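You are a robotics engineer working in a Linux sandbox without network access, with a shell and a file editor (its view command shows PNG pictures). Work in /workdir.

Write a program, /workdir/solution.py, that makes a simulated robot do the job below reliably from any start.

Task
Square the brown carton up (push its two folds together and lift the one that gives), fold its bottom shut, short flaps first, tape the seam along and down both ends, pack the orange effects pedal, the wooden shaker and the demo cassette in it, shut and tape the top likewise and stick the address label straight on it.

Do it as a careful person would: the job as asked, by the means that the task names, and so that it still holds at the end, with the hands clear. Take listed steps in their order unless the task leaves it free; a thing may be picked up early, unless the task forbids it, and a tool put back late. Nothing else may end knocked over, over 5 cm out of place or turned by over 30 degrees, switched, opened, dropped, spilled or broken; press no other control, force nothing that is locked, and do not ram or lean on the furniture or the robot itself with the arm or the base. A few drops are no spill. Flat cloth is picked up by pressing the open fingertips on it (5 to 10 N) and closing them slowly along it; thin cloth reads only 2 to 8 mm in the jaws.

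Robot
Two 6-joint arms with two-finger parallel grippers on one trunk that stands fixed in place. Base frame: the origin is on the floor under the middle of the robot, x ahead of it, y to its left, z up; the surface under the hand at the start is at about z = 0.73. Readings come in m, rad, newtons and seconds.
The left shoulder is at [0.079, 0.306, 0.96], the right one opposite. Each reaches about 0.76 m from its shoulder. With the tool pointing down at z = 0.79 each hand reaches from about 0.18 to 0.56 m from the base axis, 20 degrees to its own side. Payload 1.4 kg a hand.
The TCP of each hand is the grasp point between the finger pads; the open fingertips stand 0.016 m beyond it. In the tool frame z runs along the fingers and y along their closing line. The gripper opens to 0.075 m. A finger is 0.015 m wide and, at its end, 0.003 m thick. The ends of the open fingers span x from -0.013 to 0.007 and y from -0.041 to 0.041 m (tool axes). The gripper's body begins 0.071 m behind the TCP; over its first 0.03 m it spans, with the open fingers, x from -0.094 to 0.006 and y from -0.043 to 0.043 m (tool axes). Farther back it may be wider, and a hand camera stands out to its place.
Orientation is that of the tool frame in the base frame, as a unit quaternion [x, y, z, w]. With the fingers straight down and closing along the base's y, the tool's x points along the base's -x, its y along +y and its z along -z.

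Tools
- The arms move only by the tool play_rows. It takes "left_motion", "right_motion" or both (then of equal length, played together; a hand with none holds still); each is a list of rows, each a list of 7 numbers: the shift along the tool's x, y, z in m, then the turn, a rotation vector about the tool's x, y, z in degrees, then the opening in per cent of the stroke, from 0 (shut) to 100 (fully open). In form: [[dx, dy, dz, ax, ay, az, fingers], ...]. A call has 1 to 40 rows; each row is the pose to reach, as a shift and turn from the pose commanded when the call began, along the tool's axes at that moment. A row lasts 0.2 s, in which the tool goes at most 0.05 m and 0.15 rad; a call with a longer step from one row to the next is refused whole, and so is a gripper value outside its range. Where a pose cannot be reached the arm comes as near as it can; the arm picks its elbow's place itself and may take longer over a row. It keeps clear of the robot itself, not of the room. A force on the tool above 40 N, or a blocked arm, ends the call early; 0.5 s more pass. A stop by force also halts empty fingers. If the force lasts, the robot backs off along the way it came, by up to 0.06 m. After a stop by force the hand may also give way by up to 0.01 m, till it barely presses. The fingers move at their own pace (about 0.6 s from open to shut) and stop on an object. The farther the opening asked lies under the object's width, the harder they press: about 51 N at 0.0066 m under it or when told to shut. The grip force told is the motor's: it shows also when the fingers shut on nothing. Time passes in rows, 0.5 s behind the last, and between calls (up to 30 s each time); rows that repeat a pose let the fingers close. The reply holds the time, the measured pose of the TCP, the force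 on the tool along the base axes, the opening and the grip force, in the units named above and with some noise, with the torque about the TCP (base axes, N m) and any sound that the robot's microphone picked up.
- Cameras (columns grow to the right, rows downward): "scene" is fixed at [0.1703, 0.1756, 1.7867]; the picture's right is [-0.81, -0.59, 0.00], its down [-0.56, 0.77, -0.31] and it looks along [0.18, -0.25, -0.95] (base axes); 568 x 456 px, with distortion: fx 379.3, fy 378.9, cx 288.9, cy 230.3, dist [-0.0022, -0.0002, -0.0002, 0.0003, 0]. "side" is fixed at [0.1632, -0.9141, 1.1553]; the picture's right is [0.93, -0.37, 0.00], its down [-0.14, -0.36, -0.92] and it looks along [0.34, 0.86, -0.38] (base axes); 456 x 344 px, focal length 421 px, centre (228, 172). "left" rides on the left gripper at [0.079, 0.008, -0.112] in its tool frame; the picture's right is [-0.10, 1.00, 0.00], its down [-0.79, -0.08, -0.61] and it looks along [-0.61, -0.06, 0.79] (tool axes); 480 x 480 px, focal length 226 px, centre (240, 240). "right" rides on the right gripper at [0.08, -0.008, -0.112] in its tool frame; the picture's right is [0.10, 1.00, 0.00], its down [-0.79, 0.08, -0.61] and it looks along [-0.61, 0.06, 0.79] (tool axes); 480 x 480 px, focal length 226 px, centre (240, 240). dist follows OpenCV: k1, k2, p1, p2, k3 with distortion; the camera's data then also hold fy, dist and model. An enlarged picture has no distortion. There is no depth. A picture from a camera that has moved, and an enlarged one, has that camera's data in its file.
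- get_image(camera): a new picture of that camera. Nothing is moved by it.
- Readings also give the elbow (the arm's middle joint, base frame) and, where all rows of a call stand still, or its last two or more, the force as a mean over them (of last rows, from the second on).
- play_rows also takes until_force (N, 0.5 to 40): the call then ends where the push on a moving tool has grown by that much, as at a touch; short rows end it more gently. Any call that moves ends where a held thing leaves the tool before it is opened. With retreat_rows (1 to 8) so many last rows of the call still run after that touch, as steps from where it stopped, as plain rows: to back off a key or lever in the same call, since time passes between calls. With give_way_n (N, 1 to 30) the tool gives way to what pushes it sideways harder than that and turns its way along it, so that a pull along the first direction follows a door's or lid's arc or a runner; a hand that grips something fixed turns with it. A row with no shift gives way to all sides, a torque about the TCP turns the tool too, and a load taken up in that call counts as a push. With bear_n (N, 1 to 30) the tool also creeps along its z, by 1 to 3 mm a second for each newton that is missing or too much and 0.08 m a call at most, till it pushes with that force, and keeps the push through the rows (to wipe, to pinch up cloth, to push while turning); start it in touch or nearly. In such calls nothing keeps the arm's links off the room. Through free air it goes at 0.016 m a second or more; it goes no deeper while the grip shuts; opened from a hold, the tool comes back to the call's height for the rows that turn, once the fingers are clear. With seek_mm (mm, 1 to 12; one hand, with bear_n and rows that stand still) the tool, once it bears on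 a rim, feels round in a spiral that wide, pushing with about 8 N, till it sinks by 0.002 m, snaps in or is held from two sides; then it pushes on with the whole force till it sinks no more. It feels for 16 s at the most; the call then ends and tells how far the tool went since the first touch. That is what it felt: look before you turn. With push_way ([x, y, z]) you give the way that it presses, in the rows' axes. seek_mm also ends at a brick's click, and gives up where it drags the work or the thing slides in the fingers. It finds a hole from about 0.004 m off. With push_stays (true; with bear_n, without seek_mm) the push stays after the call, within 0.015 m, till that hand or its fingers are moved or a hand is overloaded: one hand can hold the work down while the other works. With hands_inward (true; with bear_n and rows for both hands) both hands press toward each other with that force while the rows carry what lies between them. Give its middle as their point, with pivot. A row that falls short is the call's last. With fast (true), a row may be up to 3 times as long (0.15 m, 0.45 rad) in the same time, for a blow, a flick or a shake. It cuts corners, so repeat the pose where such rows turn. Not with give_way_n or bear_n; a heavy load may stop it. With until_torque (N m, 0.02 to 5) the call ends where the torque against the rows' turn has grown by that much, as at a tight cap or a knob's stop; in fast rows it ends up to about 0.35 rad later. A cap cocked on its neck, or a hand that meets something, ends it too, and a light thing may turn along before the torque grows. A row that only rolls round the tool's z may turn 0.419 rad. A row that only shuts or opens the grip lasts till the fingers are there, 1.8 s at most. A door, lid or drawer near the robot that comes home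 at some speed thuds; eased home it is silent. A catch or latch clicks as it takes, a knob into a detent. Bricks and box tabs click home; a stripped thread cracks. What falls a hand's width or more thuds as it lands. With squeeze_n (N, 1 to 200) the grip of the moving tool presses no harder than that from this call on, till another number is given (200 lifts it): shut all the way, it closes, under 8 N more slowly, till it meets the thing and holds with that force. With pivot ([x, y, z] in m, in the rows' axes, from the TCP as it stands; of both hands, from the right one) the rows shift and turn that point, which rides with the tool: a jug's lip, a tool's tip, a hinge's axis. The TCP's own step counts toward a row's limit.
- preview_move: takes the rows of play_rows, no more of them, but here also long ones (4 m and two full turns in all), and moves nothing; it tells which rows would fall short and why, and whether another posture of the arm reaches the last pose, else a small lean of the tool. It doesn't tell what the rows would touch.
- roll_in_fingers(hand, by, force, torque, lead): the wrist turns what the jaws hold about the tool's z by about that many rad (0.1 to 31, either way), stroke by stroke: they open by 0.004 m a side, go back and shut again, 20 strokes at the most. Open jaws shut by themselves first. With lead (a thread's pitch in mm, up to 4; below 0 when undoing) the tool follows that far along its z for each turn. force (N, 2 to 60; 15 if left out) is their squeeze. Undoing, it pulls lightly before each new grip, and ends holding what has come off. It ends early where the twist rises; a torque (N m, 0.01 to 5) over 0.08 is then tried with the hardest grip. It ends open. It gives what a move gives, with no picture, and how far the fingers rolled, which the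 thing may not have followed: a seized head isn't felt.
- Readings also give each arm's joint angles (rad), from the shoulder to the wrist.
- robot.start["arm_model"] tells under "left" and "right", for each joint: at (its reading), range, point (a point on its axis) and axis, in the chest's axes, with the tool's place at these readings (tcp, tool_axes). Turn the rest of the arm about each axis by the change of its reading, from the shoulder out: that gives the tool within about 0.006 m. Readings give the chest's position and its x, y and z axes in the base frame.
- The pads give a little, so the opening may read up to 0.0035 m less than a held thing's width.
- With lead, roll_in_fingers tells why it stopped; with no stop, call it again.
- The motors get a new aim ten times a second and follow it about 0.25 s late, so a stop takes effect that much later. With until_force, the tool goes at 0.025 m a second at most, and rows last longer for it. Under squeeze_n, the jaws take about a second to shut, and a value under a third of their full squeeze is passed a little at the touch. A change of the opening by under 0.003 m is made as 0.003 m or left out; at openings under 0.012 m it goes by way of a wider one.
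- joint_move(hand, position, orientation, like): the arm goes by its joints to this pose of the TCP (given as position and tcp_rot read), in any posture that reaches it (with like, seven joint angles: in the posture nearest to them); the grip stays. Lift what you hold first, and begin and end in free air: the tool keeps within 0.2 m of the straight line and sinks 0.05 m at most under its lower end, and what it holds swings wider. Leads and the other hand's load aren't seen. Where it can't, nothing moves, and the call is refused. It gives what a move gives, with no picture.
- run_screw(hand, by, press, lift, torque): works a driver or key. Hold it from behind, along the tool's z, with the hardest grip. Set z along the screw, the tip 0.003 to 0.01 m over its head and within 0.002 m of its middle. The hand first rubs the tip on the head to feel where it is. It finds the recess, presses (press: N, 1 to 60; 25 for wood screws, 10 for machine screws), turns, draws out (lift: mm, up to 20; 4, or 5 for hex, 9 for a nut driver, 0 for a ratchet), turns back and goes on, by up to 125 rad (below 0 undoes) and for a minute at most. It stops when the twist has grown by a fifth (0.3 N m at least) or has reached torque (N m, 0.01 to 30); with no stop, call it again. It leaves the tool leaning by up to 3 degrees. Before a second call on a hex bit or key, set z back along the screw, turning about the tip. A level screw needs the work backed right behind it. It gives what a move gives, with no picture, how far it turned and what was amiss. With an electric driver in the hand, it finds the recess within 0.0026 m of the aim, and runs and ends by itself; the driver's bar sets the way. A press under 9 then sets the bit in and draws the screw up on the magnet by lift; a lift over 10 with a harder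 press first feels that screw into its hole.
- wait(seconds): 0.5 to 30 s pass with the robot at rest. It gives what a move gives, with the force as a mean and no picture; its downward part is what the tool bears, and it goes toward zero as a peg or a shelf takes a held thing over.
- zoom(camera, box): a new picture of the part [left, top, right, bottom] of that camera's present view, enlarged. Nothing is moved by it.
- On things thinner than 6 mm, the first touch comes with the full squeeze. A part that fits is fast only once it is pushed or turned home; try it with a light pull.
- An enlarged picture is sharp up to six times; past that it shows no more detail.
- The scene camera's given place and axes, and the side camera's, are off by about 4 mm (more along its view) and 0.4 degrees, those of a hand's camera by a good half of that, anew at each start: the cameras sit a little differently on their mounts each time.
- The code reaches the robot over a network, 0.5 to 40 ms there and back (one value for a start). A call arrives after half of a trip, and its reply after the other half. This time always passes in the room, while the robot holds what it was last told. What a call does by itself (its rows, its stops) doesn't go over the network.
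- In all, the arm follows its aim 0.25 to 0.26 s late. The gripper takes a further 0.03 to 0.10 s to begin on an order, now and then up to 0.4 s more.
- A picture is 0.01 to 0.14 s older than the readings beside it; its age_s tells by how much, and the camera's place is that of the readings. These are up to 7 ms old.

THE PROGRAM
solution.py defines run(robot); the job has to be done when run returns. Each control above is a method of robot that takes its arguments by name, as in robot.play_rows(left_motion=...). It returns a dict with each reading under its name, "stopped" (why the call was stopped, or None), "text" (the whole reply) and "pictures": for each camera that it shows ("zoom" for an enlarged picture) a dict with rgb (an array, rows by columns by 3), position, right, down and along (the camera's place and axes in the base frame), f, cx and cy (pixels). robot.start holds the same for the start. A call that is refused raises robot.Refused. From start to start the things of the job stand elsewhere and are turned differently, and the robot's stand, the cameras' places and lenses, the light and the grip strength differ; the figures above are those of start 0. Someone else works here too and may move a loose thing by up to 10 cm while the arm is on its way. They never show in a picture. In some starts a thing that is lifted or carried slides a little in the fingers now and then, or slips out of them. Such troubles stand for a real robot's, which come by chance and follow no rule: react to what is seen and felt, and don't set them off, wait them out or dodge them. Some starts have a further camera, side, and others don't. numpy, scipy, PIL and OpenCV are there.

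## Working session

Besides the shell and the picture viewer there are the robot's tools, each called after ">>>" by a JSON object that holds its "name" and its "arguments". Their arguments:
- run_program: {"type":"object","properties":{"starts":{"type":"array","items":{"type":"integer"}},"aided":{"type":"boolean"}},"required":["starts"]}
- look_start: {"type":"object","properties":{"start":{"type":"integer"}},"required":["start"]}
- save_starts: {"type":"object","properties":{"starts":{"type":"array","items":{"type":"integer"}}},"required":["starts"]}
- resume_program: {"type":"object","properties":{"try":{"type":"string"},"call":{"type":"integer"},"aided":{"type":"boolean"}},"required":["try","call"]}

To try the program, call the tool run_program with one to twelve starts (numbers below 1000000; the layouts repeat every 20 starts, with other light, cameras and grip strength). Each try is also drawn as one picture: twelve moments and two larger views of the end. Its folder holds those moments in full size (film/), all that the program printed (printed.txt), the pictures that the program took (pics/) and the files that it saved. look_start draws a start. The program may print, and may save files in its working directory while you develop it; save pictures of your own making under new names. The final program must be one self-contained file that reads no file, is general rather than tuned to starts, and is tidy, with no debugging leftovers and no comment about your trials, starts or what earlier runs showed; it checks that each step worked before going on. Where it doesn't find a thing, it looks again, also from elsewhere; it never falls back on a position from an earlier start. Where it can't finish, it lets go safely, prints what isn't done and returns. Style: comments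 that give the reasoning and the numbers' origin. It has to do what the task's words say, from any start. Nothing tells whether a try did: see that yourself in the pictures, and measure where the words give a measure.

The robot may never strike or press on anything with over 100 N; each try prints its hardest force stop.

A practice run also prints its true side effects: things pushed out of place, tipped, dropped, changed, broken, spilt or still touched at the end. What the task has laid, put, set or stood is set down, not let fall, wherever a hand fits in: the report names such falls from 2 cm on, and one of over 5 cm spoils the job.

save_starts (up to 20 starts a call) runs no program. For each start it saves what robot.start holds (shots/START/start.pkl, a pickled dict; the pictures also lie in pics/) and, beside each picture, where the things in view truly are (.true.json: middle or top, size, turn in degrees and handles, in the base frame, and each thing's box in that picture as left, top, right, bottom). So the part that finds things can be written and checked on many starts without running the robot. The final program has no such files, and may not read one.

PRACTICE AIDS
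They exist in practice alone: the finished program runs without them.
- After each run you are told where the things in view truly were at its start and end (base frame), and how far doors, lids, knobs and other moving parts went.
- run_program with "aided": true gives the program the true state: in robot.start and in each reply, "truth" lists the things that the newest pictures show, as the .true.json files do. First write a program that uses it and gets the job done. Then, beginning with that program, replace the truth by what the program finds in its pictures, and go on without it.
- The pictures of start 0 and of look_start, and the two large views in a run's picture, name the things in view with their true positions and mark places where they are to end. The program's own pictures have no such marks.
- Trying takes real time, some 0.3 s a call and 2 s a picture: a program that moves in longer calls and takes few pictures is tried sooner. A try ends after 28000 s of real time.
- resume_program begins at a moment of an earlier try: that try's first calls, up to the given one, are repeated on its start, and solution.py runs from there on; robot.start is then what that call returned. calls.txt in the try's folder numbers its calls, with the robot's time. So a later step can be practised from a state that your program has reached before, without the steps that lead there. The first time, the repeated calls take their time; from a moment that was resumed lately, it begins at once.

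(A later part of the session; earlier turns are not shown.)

```bash
cd /workdir; cat src/j_handle.py
```

```text
from h_survey import *

LOOSE = ("effects pedal", "shaker", "cassette", "tape gun")
GUN_WEIGHT, GUN_MIDDLE = 4.3, vec(0.025, 0, 0.029)  # N, as the arm feels it; where that acts in the gun's frame

# The things go across the carton, where the short flaps don't sweep: the low ones on the bottom flaps and the cassette
# upright between them. For each: its place along the carton, the floor's height there, the grasp's depth.
STOWAGE = {"effects pedal": (0.046, 0.0073, 0.016), "shaker": (-0.028, 0.0073, 0.019), "cassette": (0.011, 0.0033, 0.0243)}
# The deepest the fingertips get: the camera's bracket is then 6 mm over the near flap, the gripper 9 mm from the far one.
STOW_TIP, STOW_LEAN = vec(0, -0.04, 0.049), 5.0


def comfort(ease):
    """The worth of an ease: it falls steeply under a quarter (5 degrees to a joint's stop, or 8 mm of room)."""
    return np.minimum(4 * ease, 0.8 + 0.8 * ease)


def gun_grasp(camera=1, lean=15.0):
    """On the handle near the roll, deep enough for the pads to bear the gun's moment; camera 1 is toward the roller."""
    along = xyz(sin(lean), 0, -cos(lean))
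    return Pose(vec(-0.055, -0.017, 0.029) + 0.006 * along, aim(along, xyz(camera, 0, 0)))


def pinches(thing, along, bite, lean, side, across):
    """Grasps from above across a thing's width: the tool in its frame once held and when coming to it, and the liking.

    A lean along the thing leaves the pads flat on it. With a lean across it, which reaches farther, the one pad meets
    the upper edge and the other fingertip the face below; shutting then tips the thing.
    """
    width, height = 2 * thing.blocks[0].half[1], thing.hulls[0][:, 2].max()
    slant, way = np.abs(across), np.sign(across)
    lowest = height - 0.004 - 0.012 * sin(slant)  # under the top, for the lower fingertip when still open
    bite = np.minimum(bite, lowest * cos(slant) - width * sin(slant))
    held = tipped(xyz(along, 0, height - bite), aim(xyz(side * sin(lean), 0, -cos(lean)), xyz(side, 0, 0)))
    edge, gap = xyz(0, way * width / 2, height), (width + bite * sin(slant)) / cos(slant)
    coming = Pose(edge, turn(vec(1, 0, 0), across)) * Pose(xyz(0, -way * (gap - width) / 2, 0) - edge) * held
    keep = (bite > 0.008) & (gap < 0.05)
    return held[keep], coming[keep], -slant[keep] / 40


def grasps(thing):
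    """The ways to take a thing in order to lay it elsewhere, in the form that `pinches` gives."""
    if thing.name == "tape gun":
        camera, lean = grid((-1, 1), (30, 15, 0, -15, -30))
        tools = gun_grasp(camera, lean)
        return tools, tools, -np.abs(lean - 15) / 100
    held, coming, liking = pinches(thing, 0.0, 0.025, *grid((0, -15, 15, -30, 30, -45, 45), (-1, 1), np.arange(-40, 41, 10)))
    # The jaws may also come askew: shutting turns a light thing into line.
    k, askew = grid(np.arange(len(liking)), (0, -30, 30))
    return held[k], Pose(R=turn(UP, askew)) * coming[k], liking[k] - np.abs(askew) / 40


def uses(thing):
    """The grasps in which the right hand can work with the gun or pack a thing."""
    if thing.name == "tape gun":
        # Only with its camera toward the roller can the wrist follow the gun round the carton.
        tools = Pose.stack([gun_grasp()])
        return tools, tools, vec(0)
    _, floor, bite = STOWAGE[thing.name]
    length, height = 2 * thing.blocks[0].half[0], thing.hulls[0][:, 2].max()
    # The hand can't reach the carton's floor. So a low thing is held by one end, at a slant that lets the other touch it.
    lean = STOW_LEAN - np.arcsin(np.clip((STOW_TIP[2] + bite - height - floor) / (length - 0.019), 0, 1)) / DEG
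    side, across = grid((-1, 1), np.arange(-30, 31, 10) if thing.name == "cassette" else [0])
    return pinches(thing, side * (length / 2 - 0.019), bite, lean, side, across)


class Handler(Surveyor):
    """Touching, taking and putting down."""

    def __init__(self, robot):
        super().__init__(robot)
        self.held = {}  # hand: (thing, the tool in the thing's frame)
        self.zone, self.site = [], []  # the room that the work on the carton will need, and the carton standing there
        self.checked = None  # a thing that has just been seen to lie where it did
        self.least_ease = 0.0  # that a plan must have; the models of arms and things are a few millimetres too large

    def travel(self, hand, goal, obstacles, speed=0.24):
        """Rows count from the robot's last command. Where a stop has left that unsure, the hand's place tells it."""
        command = self.bearing_load(hand, self.pose(hand)) if hand in self.held else self.pose(hand)
        far, angle = command.gap(self.cmd[hand])
        if far > 0.012 or angle > 0.09:
            log("resync", hand, round(far, 3), round(angle, 2))  #D
            self.cmd[hand] = command
        super().travel(hand, goal, obstacles, speed)

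    def reach(self, hand, goal, opening):
        """Take an empty hand to a pose. Its jaws open only there, where the room for that is known."""
        if opening < self.grip[hand]:
            self.move({hand: [opening]}, squeeze_n=200)
        self.travel(hand, goal, self.obstacles())
        if opening > self.grip[hand]:
            self.move({hand: [opening]}, squeeze_n=200)

    def arm_at(self, hand, poses, opening=None):
        """The balls that an arm fills at one or more poses."""
        return arm_balls(self.arm[hand], self.arm[hand].solve(poses)[0], self.carried(hand, opening)).reshape(-1, 4)

    def make_way(self, hand, poses):
        """Park the other hand if it is near the room that this one needs at these poses."""
        other, room = HANDS[hand == "left"], Cloud("work", self.arm_at(hand, poses, 0.075))
        if clearance(self.arm_at(other, self.pose(other)), [room]) < 0.06:
            self.park(other, self.obstacles() + [room])

    def pressing(self, hand, pose, force, most=LAG):
        """The command for fingertips that are at `pose` and exert `force`, or as much of it as keeps the lag allowed."""
        arm, tip = self.arm[hand], pose(0, 0, TIP)
        lag = np.linalg.norm(arm.pushing(pose, (force, tip)).p - pose.p, axis=-1, keepdims=True)
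        return arm.pushing(pose, (force * most / np.maximum(lag, most), tip))

    def tip(self, hand):
        return self.pose(hand)(0, 0, TIP)

    def settle(self, hand, pose, command=None):
        """Go to a pose in free air, and take out the 2 to 4 mm that the joints' friction leaves."""
        self.glide({hand: command or pose}, speed=0.08, hold=1)
        for _ in range(2):
            miss = pose.p - self.pose(hand).p
            if np.linalg.norm(miss) < 0.0015:
                break
            self.glide({hand: self.cmd[hand].moved(np.clip(miss, -0.008, 0.008))}, hold=1)

    def land(self, hand, pose):
        """Set the fingertips down on what should lie at `pose`; returns how much higher it does."""
        for depth in (0.01, 0.018, 0.028):  # the arm gives about 2 mm to a newton
            if self.move({hand: pose.moved(-depth * UP)}, speed=0.04) or self.force(hand)[2] > 3:
                break
        return (self.tip(hand) - pose(0, 0, TIP))[2]

    def fixed(self):
        return self.obstacles(self.carton, *(self.things[name] for name in LOOSE))[1:]

    def rate(self, stations, far):
        """The ease of each of several plans; a station is (hand, its pose in each plan, opening, what it works on)."""
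        return np.min([np.minimum(self.ease(hand, poses, far, [BENCH_TOP] + near, opening), 1.0)
                       for hand, poses, opening, near in stations], 0)

    def styles_for(self, stations, count, liking):
        """For each of `count` plans, the style that suits one hand best; stations(plans, styles) gives its poses."""
        plan, style = grid(np.arange(count), np.arange(len(liking)))
        own = stations(plan, style)
        ease = self.rate(own, self.fixed())
        roomy = self.rate(own, self.obstacles(self.carton)[1:]) > np.minimum(0.3, ease - 0.01)
        return (comfort(ease) + liking[style] + 0.8 * roomy).reshape(count, -1).argmax(1)

    def loose(self):
        return sorted((thing for thing in self.on_bench() if thing.name in LOOSE), key=lambda thing: -thing.bother)

    def passing(self, far, berth, stations, swept=None, which=slice(None)):
        """The ease with which each of several plans passes these obstacles.

        `swept` holds sets of balls that the carton or the gun goes through: one for each plan, or `which` tells the plans' sets.
        """
        ease = self.rate(stations, far)
        return ease if swept is None else np.minimum(ease, (clearance(swept, far)[which] - berth) / 0.03)

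    def judge(self, *plans):
        """The worth of each of several plans: its ease, less the bother of the loose things that would have to give way."""
        alone = self.passing(self.fixed() + self.trunk, 0.0, *plans)
        each = np.array([alone] + [self.passing(thing.solid(), thing.berth, *plans) for thing in self.loose()])
        blocking = each < np.minimum(0.3, alone)
        ease = np.where(blocking, 1, each).min(0)
        return comfort(ease) - np.r_[0, [thing.bother for thing in self.loose()]] @ blocking, ease

    def room_for(self, stations, k, swept=None, which=slice(None)):
        """All that plan k goes through, as obstacles."""
        room = [Cloud("arms", np.vstack([self.arm_at(hand, poses[k], opening) for hand, poses, opening, _ in stations]))]
        return room if swept is None else room + [Cloud("swept", swept[np.arange(len(swept))[which][k]])]

    @staticmethod
    def gap_to(keep_off, thing, balls):
        """The gap between a thing, given as balls, and the room that some work needs."""
        return np.min([clearance(balls, [room]) - thing.berth * (room.name == "swept") for room in keep_off], 0)

    def arrange(self, stations, liking, *swept):
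        """Choose one of the plans for some work on the carton, and put aside the loose things that are in its way."""
        worth, ease = self.judge(stations, *swept)
        for _ in range(4):
            k = int((worth + liking).argmax())
            log("arrange", k, round(ease[k], 2), round(worth[k], 2), [round(float(self.rate([(h, p[k], w, n)], self.fixed())), 2) for h, p, w, n in stations])  #D
            if ease[k] < self.least_ease:
                break
            # Out of the way of the work to come, or at least of that at hand; else a plan that needs less of its place.
            room = self.room_for(stations, k, *swept)
            stuck = next((thing for thing in self.loose() if not (self.put_aside(thing, room + self.zone) or self.put_aside(thing, room))), None)
            if stuck is None:
                return k
            passing = self.passing(stuck.solid(), stuck.berth, stations, *swept)
            worth[passing < passing[k] + 0.25] -= 9
        raise Cramped("there is no room for the hands")

    def can_take(self, hand, thing, poses, obstacles=None):
        """The ease of coming to a thing at these poses, or of leaving it."""
        stations = [(hand, pose, self.opening_for(thing), []) for pose in (poses, poses * Pose(-0.06 * UP))]
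        return self.rate(stations, (obstacles or self.obstacles(thing))[1:])

    def ways_to_take(self, hand, thing, choices=None, *but):
        """(score, tool in the thing's frame, tool in the base frame) of the grasps that this hand has room for."""
        tools, coming, liking = choices or grasps(thing)
        poses = thing.frame * coming
        ease = self.can_take(hand, thing, poses, self.obstacles(thing, *but))
        scores = np.minimum(3 * ease, 0.8 + ease) + liking
        return [(scores[k], tools[k], poses[k]) for k in np.argsort(-scores) if ease[k] > 0.08]

    @staticmethod
    def opening_for(thing):
        return 0.054 if thing.name == "tape gun" else 0.068

    def confirm(self, hand, thing):
        """See with a hand's camera whether a thing still lies where it did; if not, it is looked for anew.

        That camera may be off by a centimetre, or see too little: once the scene camera has overruled it, it isn't asked.
        """
        if self.checked is thing:
            self.checked = None
            return True
        before, others = thing.frame, [hull for other in self.on_bench(thing) for hull in other.shape()]
        place, match = thing.fit([self.look(hand)], place_of(before), others, (0.008, 0.008, 5))
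        far, angle = before.gap(flat_pose(*place))
        log("confirm", thing.name, round(match, 2), np.round((place - place_of(before)) * (1000, 1000, 1), 1))  #D
        if match > 0.5 and far < 0.012 and angle < 6 * DEG:
            return True
        if thing is self.carton:
            self.track()
        else:
            self.find(thing)
        self.checked = thing if before.gap(thing.frame)[0] < 0.004 else None
        return False

    def take(self, hand, thing, tool, pose):
        """Grasp a thing at `pose` and lift it a little. False if it has been moved or wasn't caught."""
        above = pose * Pose(-0.06 * UP)
        self.make_way(hand, Pose.stack([pose, above]))
        self.reach(hand, above, self.opening_for(thing))
        self.settle(hand, above)
        if not self.confirm(hand, thing):
            return False
        self.move({hand: self.cmd[hand] * Pose(0.06 * UP)}, speed=0.08, hold=1)
        self.move({hand: [0.0]}, hold=4, squeeze_n=200)
        self.held[hand] = (thing, tool)
        self.load[hand] = placed(np.vstack([block.balls(min(block.half.min(), 0.016)) for block in thing.blocks]), tool.inv())
        self.last_seen, thing.frame = thing.frame, None
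        self.move({hand: self.bearing_load(hand, pose.moved(0.03 * UP))}, speed=0.06, hold=1)
        self.check_hold(hand)
        log(now(self), "taken", thing.name, hand, self.width(hand), np.round(thing.blocks and self.last_seen.inv().R @ pose.R[:, 2], 2))  #D
        return True

    def bearing_load(self, hand, pose, *loads):
        """The command for a hand that holds something; only the gun is heavy enough to bend the arm."""
        thing, tool = self.held[hand]
        weight = GUN_WEIGHT if thing.name == "tape gun" else 0.5
        return self.arm[hand].pushing(pose, (weight * UP, (pose * tool.inv())(GUN_MIDDLE)), *loads)

    def check_hold(self, hand):
        if self.width(hand) < 0.01:
            raise Slipped(f"the {self.held[hand][0].name} is not in the hand")

    def let_go(self, hand, frame):
        thing, _ = self.held.pop(hand)
        thing.frame, self.load[hand] = frame, np.zeros((0, 4))

    def put(self, hand, frame):
        """Set what a hand holds down on the bench."""
        thing, tool = self.held[hand]
        pose = frame * tool
        self.make_way(hand, pose)
        self.travel(hand, self.bearing_load(hand, pose.moved(0.035 * UP)), self.obstacles(), speed=0.15)
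        self.check_hold(hand)
        self.settle(hand, pose.moved(0.012 * UP), self.bearing_load(hand, pose.moved(0.012 * UP)))
        self.move({hand: pose.moved(-0.004 * UP)}, speed=0.04, hold=1)
        self.move({hand: [self.opening_for(thing)]}, hold=3)
        self.let_go(hand, frame)
        self.glide({hand: pose * Pose(-0.06 * UP)}, speed=0.1)

    def free_places(self, thing, keep_off):
        """Frames, on a 2 cm grid, where a thing lies well on the bench and has room around it."""
        frames = flat_pose(*grid(np.arange(0.2, 0.7, 0.02), np.arange(-0.72, 0.32, 0.02), np.arange(-90, 91, 15)))
        middle = frames(thing.blocks[-1 if len(thing.blocks) == 1 else 1].frame.p)
        frames = frames[(self.ground.depth(middle) > 0.06) & (self.ground.depth(frames(np.vstack(thing.hulls))).min(-1) > 0)
                        & (self.trunk[0].distance(middle + 0.06 * UP) > 0.05)]
        return frames[self.has_room(thing, frames, keep_off)]

    def has_room(self, thing, frames, keep_off=()):
        shell = np.vstack([balls for block in thing.blocks for balls in (block.balls(0.025), sized(block.corners(), 0.0))])
        balls = placed(shell, frames)
        free = clearance(balls, self.obstacles(thing)[1:] + self.trunk) > 0.008
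        if keep_off:
            free[free] = self.gap_to(keep_off, thing, balls[free]) > 0.014
        return free

    def shift(self, thing, frames, liking, hands=HANDS):
        """Move a thing to one of these frames, as one hand can do best; again if it slips or is moved."""
        for _ in range(4):
            plans = []
            for hand in hands:
                for score, tool, pose in self.ways_to_take(hand, thing)[:8]:
                    reach = np.flatnonzero(self.arm[hand].solve(frames * tool)[1] > 0.1)
                    reach = reach[np.argsort(-liking[reach])[:150]]
                    if len(reach):
                        ease = self.can_take(hand, thing, frames[reach] * tool)
                        total = np.where(ease > 0.03, np.minimum(3 * ease, 1.2) + liking[reach], -np.inf)
                        plans.append((score + total.max(), hand, tool, pose, frames[reach[total.argmax()]]))
            if max([plan[0] for plan in plans], default=-np.inf) == -np.inf:
                raise Cramped(f"the {thing.name} can't be moved")
            score, hand, tool, pose, frame = max(plans, key=lambda plan: plan[0])
            log("shift", thing.name, hand, round(score, 2), place_of(thing.frame), place_of(frame))  #D
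            try:
                if not self.take(hand, thing, tool, pose):
                    continue
                self.put(hand, frame)
            except Slipped:
                self.lost(hand)
                continue
            self.park(hand, self.obstacles(), np.vstack(thing.shape()))
            return self.find(thing)
        raise Failed(f"the {thing.name} could not be moved")

    def fetch(self, thing, choices):
        """Take a thing in the right hand by one of these grasps; where it lies ill for that, it is first laid elsewhere."""
        for _ in range(5):
            ways = self.ways_to_take("right", thing, choices)
            if not ways:
                frames = self.free_places(thing, self.zone if thing.name == "tape gun" else [])
                ease = self.handiness(thing, frames, choices)
                self.shift(thing, frames[ease > 0.3], (ease + self.nearness(thing, frames))[ease > 0.3])
                continue
            try:
                if self.take("right", thing, *ways[0][1:]):
                    return
            except Slipped:
                self.lost("right")
        raise Failed(f"the {thing.name} could not be taken")

    def handiness(self, thing, frames, choices):
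        """For each frame: the ease with which the right hand could take a thing there by an upright one of these grasps."""
        tools, _, liking = choices
        best = np.full(len(frames.p), -1.0)
        for k in np.flatnonzero(liking == 0):
            reach = np.flatnonzero(self.arm["right"].solve(frames * tools[k])[1] > 0.1)
            if len(reach):
                best[reach] = np.maximum(best[reach], self.can_take("right", thing, frames[reach] * tools[k], self.obstacles(thing) + self.site))
        return best

    def lost(self, hand):
        """After a slip: free the hand and find the thing again."""
        thing, tool = self.held[hand]
        below = place_of(self.pose(hand) * tool.inv())
        self.let_go(hand, flat_pose(*below))
        self.glide({hand: [0.075, self.pose(hand).moved(0.04 * UP)]}, speed=0.1)
        self.find(thing)

    def put_aside(self, thing, keep_off):
        """If a thing is in the way, lay it elsewhere: nearby, and best where it is handy. False if there is no such place."""
        if self.gap_to(keep_off, thing, np.vstack([block.balls(0.004) for block in thing.solid()])) < 0.005:
            frames = self.free_places(thing, keep_off)
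            try:
                self.shift(thing, frames, self.nearness(thing, frames) + np.clip(3 * self.handiness(thing, frames, uses(thing)), 0, 1.5))
            except Cramped:
                return False
        return True

    @staticmethod
    def nearness(thing, frames):
        return -3 * np.linalg.norm(frames.p - thing.frame.p, axis=1)
```

```bash
cd /workdir; grep -n 'push' runs/103_start16/log.txt | cut -c1-150 | head -60; cat runs/103_start16/peeks.txt | head -30; echo; grep -n 'push\|spread\|landed' runs/101_start16/log.txt | cut -c1-150 | head -60
```

```text
52:[152 t=296] push 4 0 [-0.104  0.007  0.001] [0.261 0.003 0.005]
53:[153 t=298] push 10 0 [-0.102  0.008  0.001] [0.26  0.003 0.005]
54:[154 t=299] push 13 0 [-0.102  0.009  0.001] [0.258 0.003 0.01 ]
55:[155 t=301] push 16 8 [-0.102  0.009  0.001] [ 0.254 -0.002  0.017]
56:[156 t=302] push 16 15 [-0.102  0.009  0.001] [ 0.253 -0.002  0.032]
57:[157 t=304] push 12.8 25 [-0.102  0.009  0.001] [ 0.253 -0.002  0.055]
58:[158 t=306] push 9.6 40 [-0.104  0.008  0.001] [0.247 0.002 0.088]
60:[160 t=308] push 5 20 [-0.105  0.007  0.001] [0.256 0.003 0.051]
61:[161 t=311] push 0 0 [-0.106  0.006  0.   ] [0.26  0.002 0.01 ]
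78:[192 t=394] push 4 0 [-0.104  0.006  0.001] [0.261 0.003 0.006]
79:[193 t=396] push 10 0 [-0.102  0.008  0.001] [0.259 0.004 0.005]
80:[194 t=398] push 13 0 [-0.102  0.008  0.001] [0.258 0.003 0.01 ]
81:[195 t=399] push 16 8 [-0.102  0.008  0.001] [ 0.255 -0.001  0.02 ]
82:[196 t=401] push 16 15 [-0.102  0.008  0.001] [ 0.254 -0.001  0.033]
83:[197 t=402] push 12.8 25 [-0.102  0.008  0.001] [ 0.253 -0.     0.057]
84:[198 t=404] push 9.6 40 [-0.104  0.008  0.001] [0.247 0.003 0.089]
86:[200 t=406] push 5 20 [-0.106  0.006  0.001] [0.255 0.003 0.053]
87:[201 t=409] push 0 0 [-0.107  0.006  0.001] [0.261 0.003 0.01 ]
104:[233 t=493] push 4 0 [-0.105  0.006  0.001] [0.261 0.003 0.005]
105:[234 t=495] push 10 0 [-0.103  0.007  0.001] [0.259 0.003 0.006]
106:[235 t=497] push 13 0 [-0.103  0.008  0.001] [0.258 0.002 0.012]
107:[236 t=498] push 16 8 [-0.102  0.008  0.001] [ 0.254 -0.     0.019]
108:[237 t=500] push 16 15 [-0.102  0.008  0.001] [ 0.253 -0.001  0.033]
109:[238 t=502] push 12.8 25 [-0.103  0.008  0.001] [0.253 0.    0.057]
110:[239 t=503] push 9.6 40 [-0.104  0.007  0.001] [0.246 0.002 0.09 ]
112:[241 t=506] push 5 20 [-0.106  0.006  0.001] [0.255 0.002 0.052]
113:[242 t=508] push 0 0 [-0.107  0.006  0.   ] [0.261 0.002 0.009]
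144:[295 t=670] push 4 0 [-0.103  0.007  0.001] [0.262 0.003 0.005]
145:[296 t=672] push 10 0 [-0.102  0.008  0.001] [0.26  0.004 0.005]
146:[297 t=674] push 17 0 [-0.101  0.008  0.002] [0.256 0.003 0.01 ]
147:[298 t=675] push 20 8 [-0.101  0.008  0.002] [ 0.256 -0.     0.017]
148:[299 t=677] push 20 15 [-0.101  0.008  0.002] [ 0.254 -0.001  0.032]
149:[300 t=678] push 16.0 25 [-0.101  0.008  0.002] [ 0.252 -0.     0.055]
150:[301 t=680] push 12.0 40 [-0.103  0.008  0.001] [0.245 0.002 0.089]
152:[303 t=683] push 5 20 [-0.105  0.007  0.001] [0.256 0.003 0.052]
153:[304 t=685] push 0 0 [-0.106  0.007  0.   ] [0.262 0.003 0.01 ]
170:[335 t=777] push 4 0 [-0.103 -0.02   0.001] [ 0.26  -0.022  0.005]
171:[336 t=778] push 10 0 [-0.102 -0.021  0.002] [ 0.258 -0.022  0.006]
172:[337 t=781] push 21 0 [-0.1   -0.02   0.003] [ 0.254 -0.023  0.014]
173:[338 t=782] push 24 8 [-0.1   -0.02   0.003] [ 0.253 -0.023  0.023]
174:[339 t=783] push 24 15 [-0.1   -0.02   0.003] [ 0.249 -0.024  0.04 ]
175:[340 t=785] push 19.200000000000003 25 [-0.101 -0.02   0.002] [ 0.236 -0.025  0.073]
176:[341 t=786] push 14.399999999999999 40 [-0.102 -0.019  0.   ] [ 0.18  -0.025  0.131]
178:[343 t=790] push 5 20 [-0.104 -0.02  -0.   ] [ 0.244 -0.02   0.065]
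179:[344 t=792] push 0 0 [-0.105 -0.019 -0.001] [ 0.26  -0.021  0.01 ]
203:[368 t=852] push 4 0 [-0.101 -0.021  0.001] [ 0.249 -0.024  0.005]
204:[369 t=854] push 10 0 [-0.1   -0.02   0.002] [ 0.247 -0.025  0.009]
205:[370 t=855] push 13 0 [-0.079 -0.015  0.019] [ 0.204 -0.033  0.034]
206:[371 t=857] push 16 8 [-0.073 -0.012  0.024] [ 0.184 -0.041  0.047]
207:[372 t=858] push 16 15 [-0.072 -0.012  0.025] [ 0.18  -0.042  0.061]
208:[373 t=860] push 12.8 25 [-0.073 -0.012  0.025] [ 0.18  -0.039  0.077]
209:[374 t=861] push 9.6 40 [-0.078 -0.015  0.02 ] [ 0.176 -0.036  0.102]
211:[376 t=864] push 5 20 [-0.089 -0.019  0.012] [ 0.221 -0.028  0.059]
212:[377 t=867] push 0 0 [-0.105 -0.023 -0.001] [ 0.258 -0.021  0.011]
120 slid 0.0000 [ 5. -6. -2.] [ 3.  -0.2  8. ]
128 slid 0.0000 [-1.  0. -2.] [-0.2  0.6  5.2]
135 slid 0.0000 [ 4. -8. -2.] [ 2.4 -0.8 10.4]
159 40
169 slid 0.0000 [ 5. -9. -1.] [ 2.5 -1.2  8.8]
176 slid 0.0000 [ 5. -9. -1.] [ 2.8 -1.2  9.5]
199 40
210 slid 0.0000 [ 4. -9. -1.] [2.  0.6 9. ]
217 slid 0.0000 [ 4. -8. -2.] [ 2.7 -0.5  7.9]
240 40
251 slid 0.0000 [ 5. -9. -1.] [ 2.2 -2.1  9.1]
258 slid 0.0000 [ 4. -9. -1.] [ 3.1 -1.7  9.5]
274 slid 0.0000 [ 5. -9. -1.] [ 3.6 -1.3  8.6]
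281 slid 0.0000 [ 5. -9. -1.] [ 2.4 -0.5  9.4]
302 40
313 slid 0.0000 [ 1. -2. -2.] [2.  1.8 8.2]
320 slid 0.0000 [ 1.  2. -2.] [-4.1 -0.2  7.9]
342 40
375 40
391 failed

18:spread -0.022 [ 0.4 -0.5 -1. ] [ 0.7  0.9 -1. ] 0.03 0.08 0
22:landed left -0.003 [-0.111 -0.022 -0.   ]
23:landed right 0.0008 [ 0.265 -0.023  0.005]
24:[133 t=219] push 4 0 [-0.108 -0.018  0.009] [ 0.256 -0.024  0.005]
25:[134 t=221] push 10 0 [-0.107 -0.014  0.009] [ 0.254 -0.024  0.006]
26:[135 t=223] push 13 0 [-0.109 -0.011  0.006] [ 0.25  -0.026  0.01 ]
28:[136 t=224] push 16 8 [-0.111 -0.011  0.005] [ 0.247 -0.027  0.015]
29:[137 t=225] push 16 15 [-0.111 -0.011  0.004] [ 0.244 -0.028  0.03 ]
30:[138 t=227] push 12.8 25 [-0.111 -0.011  0.004] [ 0.244 -0.027  0.052]
31:[139 t=228] push 9.6 40 [-0.113 -0.011  0.004] [ 0.238 -0.026  0.083]
33:[141 t=231] push 5 20 [-0.111 -0.015  0.008] [ 0.251 -0.023  0.048]
34:[142 t=234] push 0 0 [-0.111 -0.021  0.015] [ 0.268 -0.02   0.007]
44:spread 0.03 [ 0.7 -0.5 -1. ] [ 0.7  0.9 -1. ] 0.09 0.04 0
45:landed left -0.0027 [-0.109  0.03   0.   ]
46:landed right 0.0003 [0.265 0.032 0.004]
47:[162 t=287] push 4 0 [-0.106  0.032  0.001] [0.26  0.031 0.006]
48:[163 t=289] push 10 0 [-0.105  0.033  0.002] [0.257 0.03  0.006]
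49:[164 t=290] push 13 0 [-0.105  0.034  0.002] [0.256 0.03  0.011]
50:[165 t=292] push 16 8 [-0.104  0.034  0.002] [0.252 0.027 0.02 ]
51:[166 t=294] push 16 15 [-0.104  0.034  0.002] [0.249 0.027 0.036]
52:[167 t=295] push 12.8 25 [-0.105  0.034  0.002] [0.244 0.026 0.06 ]
53:[168 t=297] push 9.6 40 [-0.106  0.034  0.002] [0.223 0.028 0.096]
55:[170 t=299] push 6 60 [-0.107  0.033  0.001] [0.179 0.03  0.134]
56:[171 t=301] push 4.5 80 [-0.107  0.033  0.001] [0.131 0.036 0.152]
57:[172 t=303] push 4 92 [-0.106  0.034  0.001] [0.102 0.033 0.152]
58:[173 t=304] push 4 92 [-0.105  0.035  0.004] [0.101 0.033 0.153]
59:[174 t=307] push 4 92 [-0.011  0.075  0.013] [0.181 0.065 0.152]
60:[175 t=309] push 2.5 102 [-0.015  0.08   0.007] [0.169 0.066 0.145]
62:[177 t=310] push 7 106 [0.075 0.027 0.144] [ 4.1 -1.4  6.3]
63:[180 t=319] push 7 115 [0.043 0.026 0.127] [0.2 1.9 2.9]
64:[181 t=320] push 5 127 [0.019 0.024 0.111] [0.3 0.4 0.6]
65:[182 t=322] push 5 137 [0.009 0.034 0.109] [ 2.3 -0.2  7.5]
67:[184 t=324] push 1 120 [0.033 0.031 0.131] [-0.3  0.   0.3]
68:[185 t=326] push 0 105 [0.068 0.031 0.148] [-0.7 -0.7  0.3]
69:[186 t=329] push 0 88 [0.111 0.031 0.154] [-1.3  0.   0.7]
```

```bash
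cd /workdir; grep -n "def drag" -A42 src/l_fold.py; grep -n "class Carton" -A95 src/g_things.py; grep -n "def track" -A40 src/h_survey.py; head -14 src/a_base.py
```

```text
219:    def drag(self, goals, liking):
220-        """Slide the standing carton to one of these frames, by a long flap where they stand up."""
221-        carton = self.carton
222-        if carton.flaps.min() == 90:
223-            return self.slide(goals, liking)
224-        (near, fancy), (far, _) = self.flap_grasps(2), self.flap_grasps(3)
225-        goal, style = grid(np.arange(len(goals.p)), np.arange(2 * len(fancy)))
226-        tools = Pose.stack([*near, *far])[style]
227-        start, end, back = carton.frame * tools, goals[goal] * tools, Pose(-0.05 * UP)
228-        ways = [Pose.stack([carton.frame.toward(frame, share) for frame in goals]) for share in (0.25, 0.5, 0.75, 1)]
229-        swept = np.concatenate([placed(carton.blocks[0].balls(0.02), way) for way in ways[1::2]], 1)
230-        k = self.arrange([("right", pose, 0.024, []) for pose in (start * back, start, end, end * back)],
231-                         liking[goal] + np.tile(fancy, 2)[style], swept, goal)
232-        log("drag", place_of(carton.frame), place_of(goals[goal[k]]), style[k])  #D
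233-        self.make_way("right", Pose.stack([start[k], end[k]]))
234-        self.pinch("right", start[k])
235-        self.move({"right": [way[goal[k]] * tools[k] for way in ways]}, speed=0.06, spin=20, hold=2)
236-        self.unpinch("right")
237-        carton.frame = goals[goal[k]]
238-        self.track()
110:class Carton(Thing):
111-    """The carton: flat, lying on a long wall with its open end toward the robot, or standing with that end up.
112-
113-    Its frame has x along the long walls, to the right. It lies under the lower wall's middle, or the standing
114-    carton's. The sides are 0 and 1 (short; left and right) and 2 and 3 (long; lower or near, and upper or far).
115-    """
116-
117-    def __init__(self):
118-        super().__init__("carton", ("card",), FLAT, [])
119-        # The angle between the walls; those of the flaps at the end being worked on, and how many of them have been
120-        # folded; whether the other end is shut.
121-        self.reshape(stance="flat", shear=88.0, flaps=np.zeros(4), folded=0, sealed=False)
122-
123-    def depth(self):
124-        """From the middle of the walls to the end that isn't being worked on."""
125-        return RIM + (CARD / 2 if self.sealed else FLAP)
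126-
127-    def panels(self, shear=None, flaps=None):
128-        """In the carton's frame: the four walls, the four flaps, and those of the other end."""
129-        shear, flaps = self.shear if shear is None else shear, self.flaps if flaps is None else flaps
130-        across, tube = heading(shear), Pose(self.depth() * UP)
131-        if self.stance != "standing":
132-            tube = Pose((SHORT * across[0], 0, SHORT * across[1] + CARD / 2), turn(vec(1, 0, 0), 90))
133-        sides = [(s * vec(LONG, 0, 0), s * across, SHORT, LOW_RIM, 0.071) for s in (-1, 1)]
134-        sides += [(s * SHORT * across, -s * vec(1, 0, 0), LONG, RIM, 0.103) for s in (-1, 1)]
135-        walls, ends = [], ([], [])
136-        for (middle, along, half, rim, flap_half), angle in zip(sides, flaps):
137-            out = np.cross(along, UP)
138-            walls.append(Block("wall", tube * Pose(middle, np.column_stack([out, along, UP])), (CARD, 2 * half, 2 * rim)))
139-            for end, way, bend in zip(ends, (UP, -UP), (angle, 90.0 * self.sealed)):
140-                line = way * cos(bend) - out * sin(bend)
141-                frame = Pose(middle + rim * way + FLAP / 2 * line, np.column_stack([np.cross(along, line), along, line]))
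142-                end.append(Block("flap", tube * frame, (CARD, 2 * flap_half, FLAP)))
143-        return walls + ends[0] + ends[1]
144-
145-    def reshape(self, **state):
146-        self.__dict__.update(state)
147-        self.hulls = FLAT if self.stance == "flat" else [panel.corners() for panel in self.panels()]
148-        points = np.vstack(self.hulls)
149-        self.blocks = [span(*np.column_stack([points.min(0), points.max(0)]))]
150-
151-    def parts(self, which=range(8), **state):
152-        """Some of the panels, in the base frame."""
153-        panels = self.panels(**state)
154-        return [panels[k].within(self.frame) for k in which]
155-
156-    def top(self):
157-        """The standing carton's height with its flaps shut."""
158-        return self.depth() + RIM + CARD / 2
159-
160-    def body(self):
161-        return upright(2 * LONG + CARD, 2 * SHORT + CARD, self.top()).within(self.frame, "carton")
162-
163-    def flap(self, side, frame=None):
164-        wall = self.panels()[side].within(frame or self.frame)
165-        return Flap(wall.frame(0, 0, wall.half[2]), wall.frame.R[:, 0])
166-
167-    def track(self, picture, ignore):
168-        """Fit place and shear to a picture, near where they were; returns how well that matches."""
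169-        if self.stance == "flat":
170-            place, match = self.fit([picture], place_of(self.frame), ignore)
171-        else:
172-            evidence = self.evidence(picture, ignore)
173-
174-            def shape(x, flaps=None):
175-                return [flat_pose(*x[:3])(panel.corners()) for panel in self.panels(x[3], flaps)]
176-
177-            x = best_fit(lambda x: covered(picture.view, evidence, shape(x)), np.r_[place_of(self.frame), self.shear],
178-                         (0.02, 0.02, 8, 8 * (not self.sealed)), 4)
179-            place, match = x[:3], agreement(picture.view, evidence, shape(x))
180-            flaps = self.flaps
181-            if match < 0.93 and self.stance == "standing" and 0 < flaps.sum() < 360:
182-                # A flap may not stand as its fold should have left it.
183-                bent = np.flatnonzero(flaps)
184-
185-                def angles(values):
186-                    return np.bincount(bent, np.clip(values, 1, 90), 4)
187-
188-                flaps = angles(best_fit(lambda values: covered(picture.view, evidence, shape(x, angles(values))), flaps[bent], 25 + 0 * bent))
189-                match = agreement(picture.view, evidence, shape(x, flaps))
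190-            if match > 0.8:
191-                self.reshape(shear=x[3], flaps=flaps)
192-        if match > 0.8:
193-            self.frame = flat_pose(*place)
194-        return match
195-
196-    def guesses(self, picture, stances, allowed, ignore):
197-        """(match, a carton) for each of these stances on each large patch of card in a picture."""
198-        view, evidence = picture.view, self.evidence(picture, ignore)
199-        patches = [pixels for pixels in blobs(ndimage.binary_opening(evidence > 0, iterations=2), 2000)
200-                   if allowed(view.hit(pixels.mean(0), BENCH + 0.08))]
201-        for pixels, stance in itertools.product(patches[:2], stances):
202-            other = copy.copy(self)
203-            other.reshape(stance=stance, shear=self.shear if self.sealed else 85.0)
204-            corners = np.vstack(other.hulls)
205-            # An open tube shows only thin walls, which fit nothing but their very place; its outline leads there.
104:    def track(self, *stances):
105-        """Look where the carton has got to. If it isn't as expected, it may also be in one of these other stances."""
106-        carton = self.carton
107-        others = [hull for other in self.on_bench(carton) for hull in other.shape()]
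108-
109-        def close_look():
110-            self.clear_view(np.vstack([np.vstack(carton.shape())[::3], carton.middle()]), self.obstacles())
111-            points = np.vstack([around(corner, 0.04) for corner in carton.solid()[0].corners()])
112-            return carton.track(self.look("scene", points), others)
113-
114-        if close_look() > 0.93:
115-            return
116-        self.clear_view(WORK_AREA, self.obstacles())
117-        wide = self.look("scene", around(carton.middle(), 0.38))
118-        guesses = [(carton.track(wide, others), carton), *carton.guesses(wide, (carton.stance,) + stances, self.possible, others)]
119-        carton.__dict__.update(max(guesses, key=lambda guess: guess[0])[1].__dict__)
120-        if close_look() < 0.82:
121-            raise Failed("the carton does not lie or stand as it should")
122-
123-    def survey(self):
124-        """Calibrate arms and cameras on the flat carton, then find everything."""
125-        flat = self.carton
126-        for h in HANDS:
127-            self.park(h, [UNKNOWN] + self.ground.blocks, WORK_AREA)
128-        self.move({h: [0.0] for h in HANDS})
129-        self.ground = Ground(self.look(), [])
130-        rough = [UNKNOWN] + self.ground.blocks
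131-        for _ in range(3):
132-            self.find(flat, rough)
133-            before, shots = flat.frame, []
134-            for h in HANDS:
135-                for pose in self.viewpoints(h, flat.middle(), rough, 6):
136-                    self.travel(h, pose, rough)
137-                    self.wait()
138-                    shots.append((h, self.joints(h), *border_map(self.look(h))))
139-                self.park(h, rough, WORK_AREA)
140-            self.find(flat, rough)
141-            if before.gap(flat.frame)[0] > 0.004:
142-                continue  # someone has moved it in between
143-            shots.append(("scene", None, *border_map(self.look("scene", np.vstack(flat.shape())))))
144-            told = {h: self.read[h].chain(self.arm[h].solve(self.cmd[h])[0])[0] for h in HANDS}
import copy
import itertools
import re

import cv2
import numpy as np
from scipy import ndimage, optimize
from scipy.spatial import KDTree
from scipy.spatial.transform import Rotation

UP = np.array([0.0, 0.0, 1.0])
DEG = np.pi / 180
HANDS = ("left", "right")
BENCH = 0.73  # the bench's top. The arms are calibrated against it, so it is exact in the frame used here.
```

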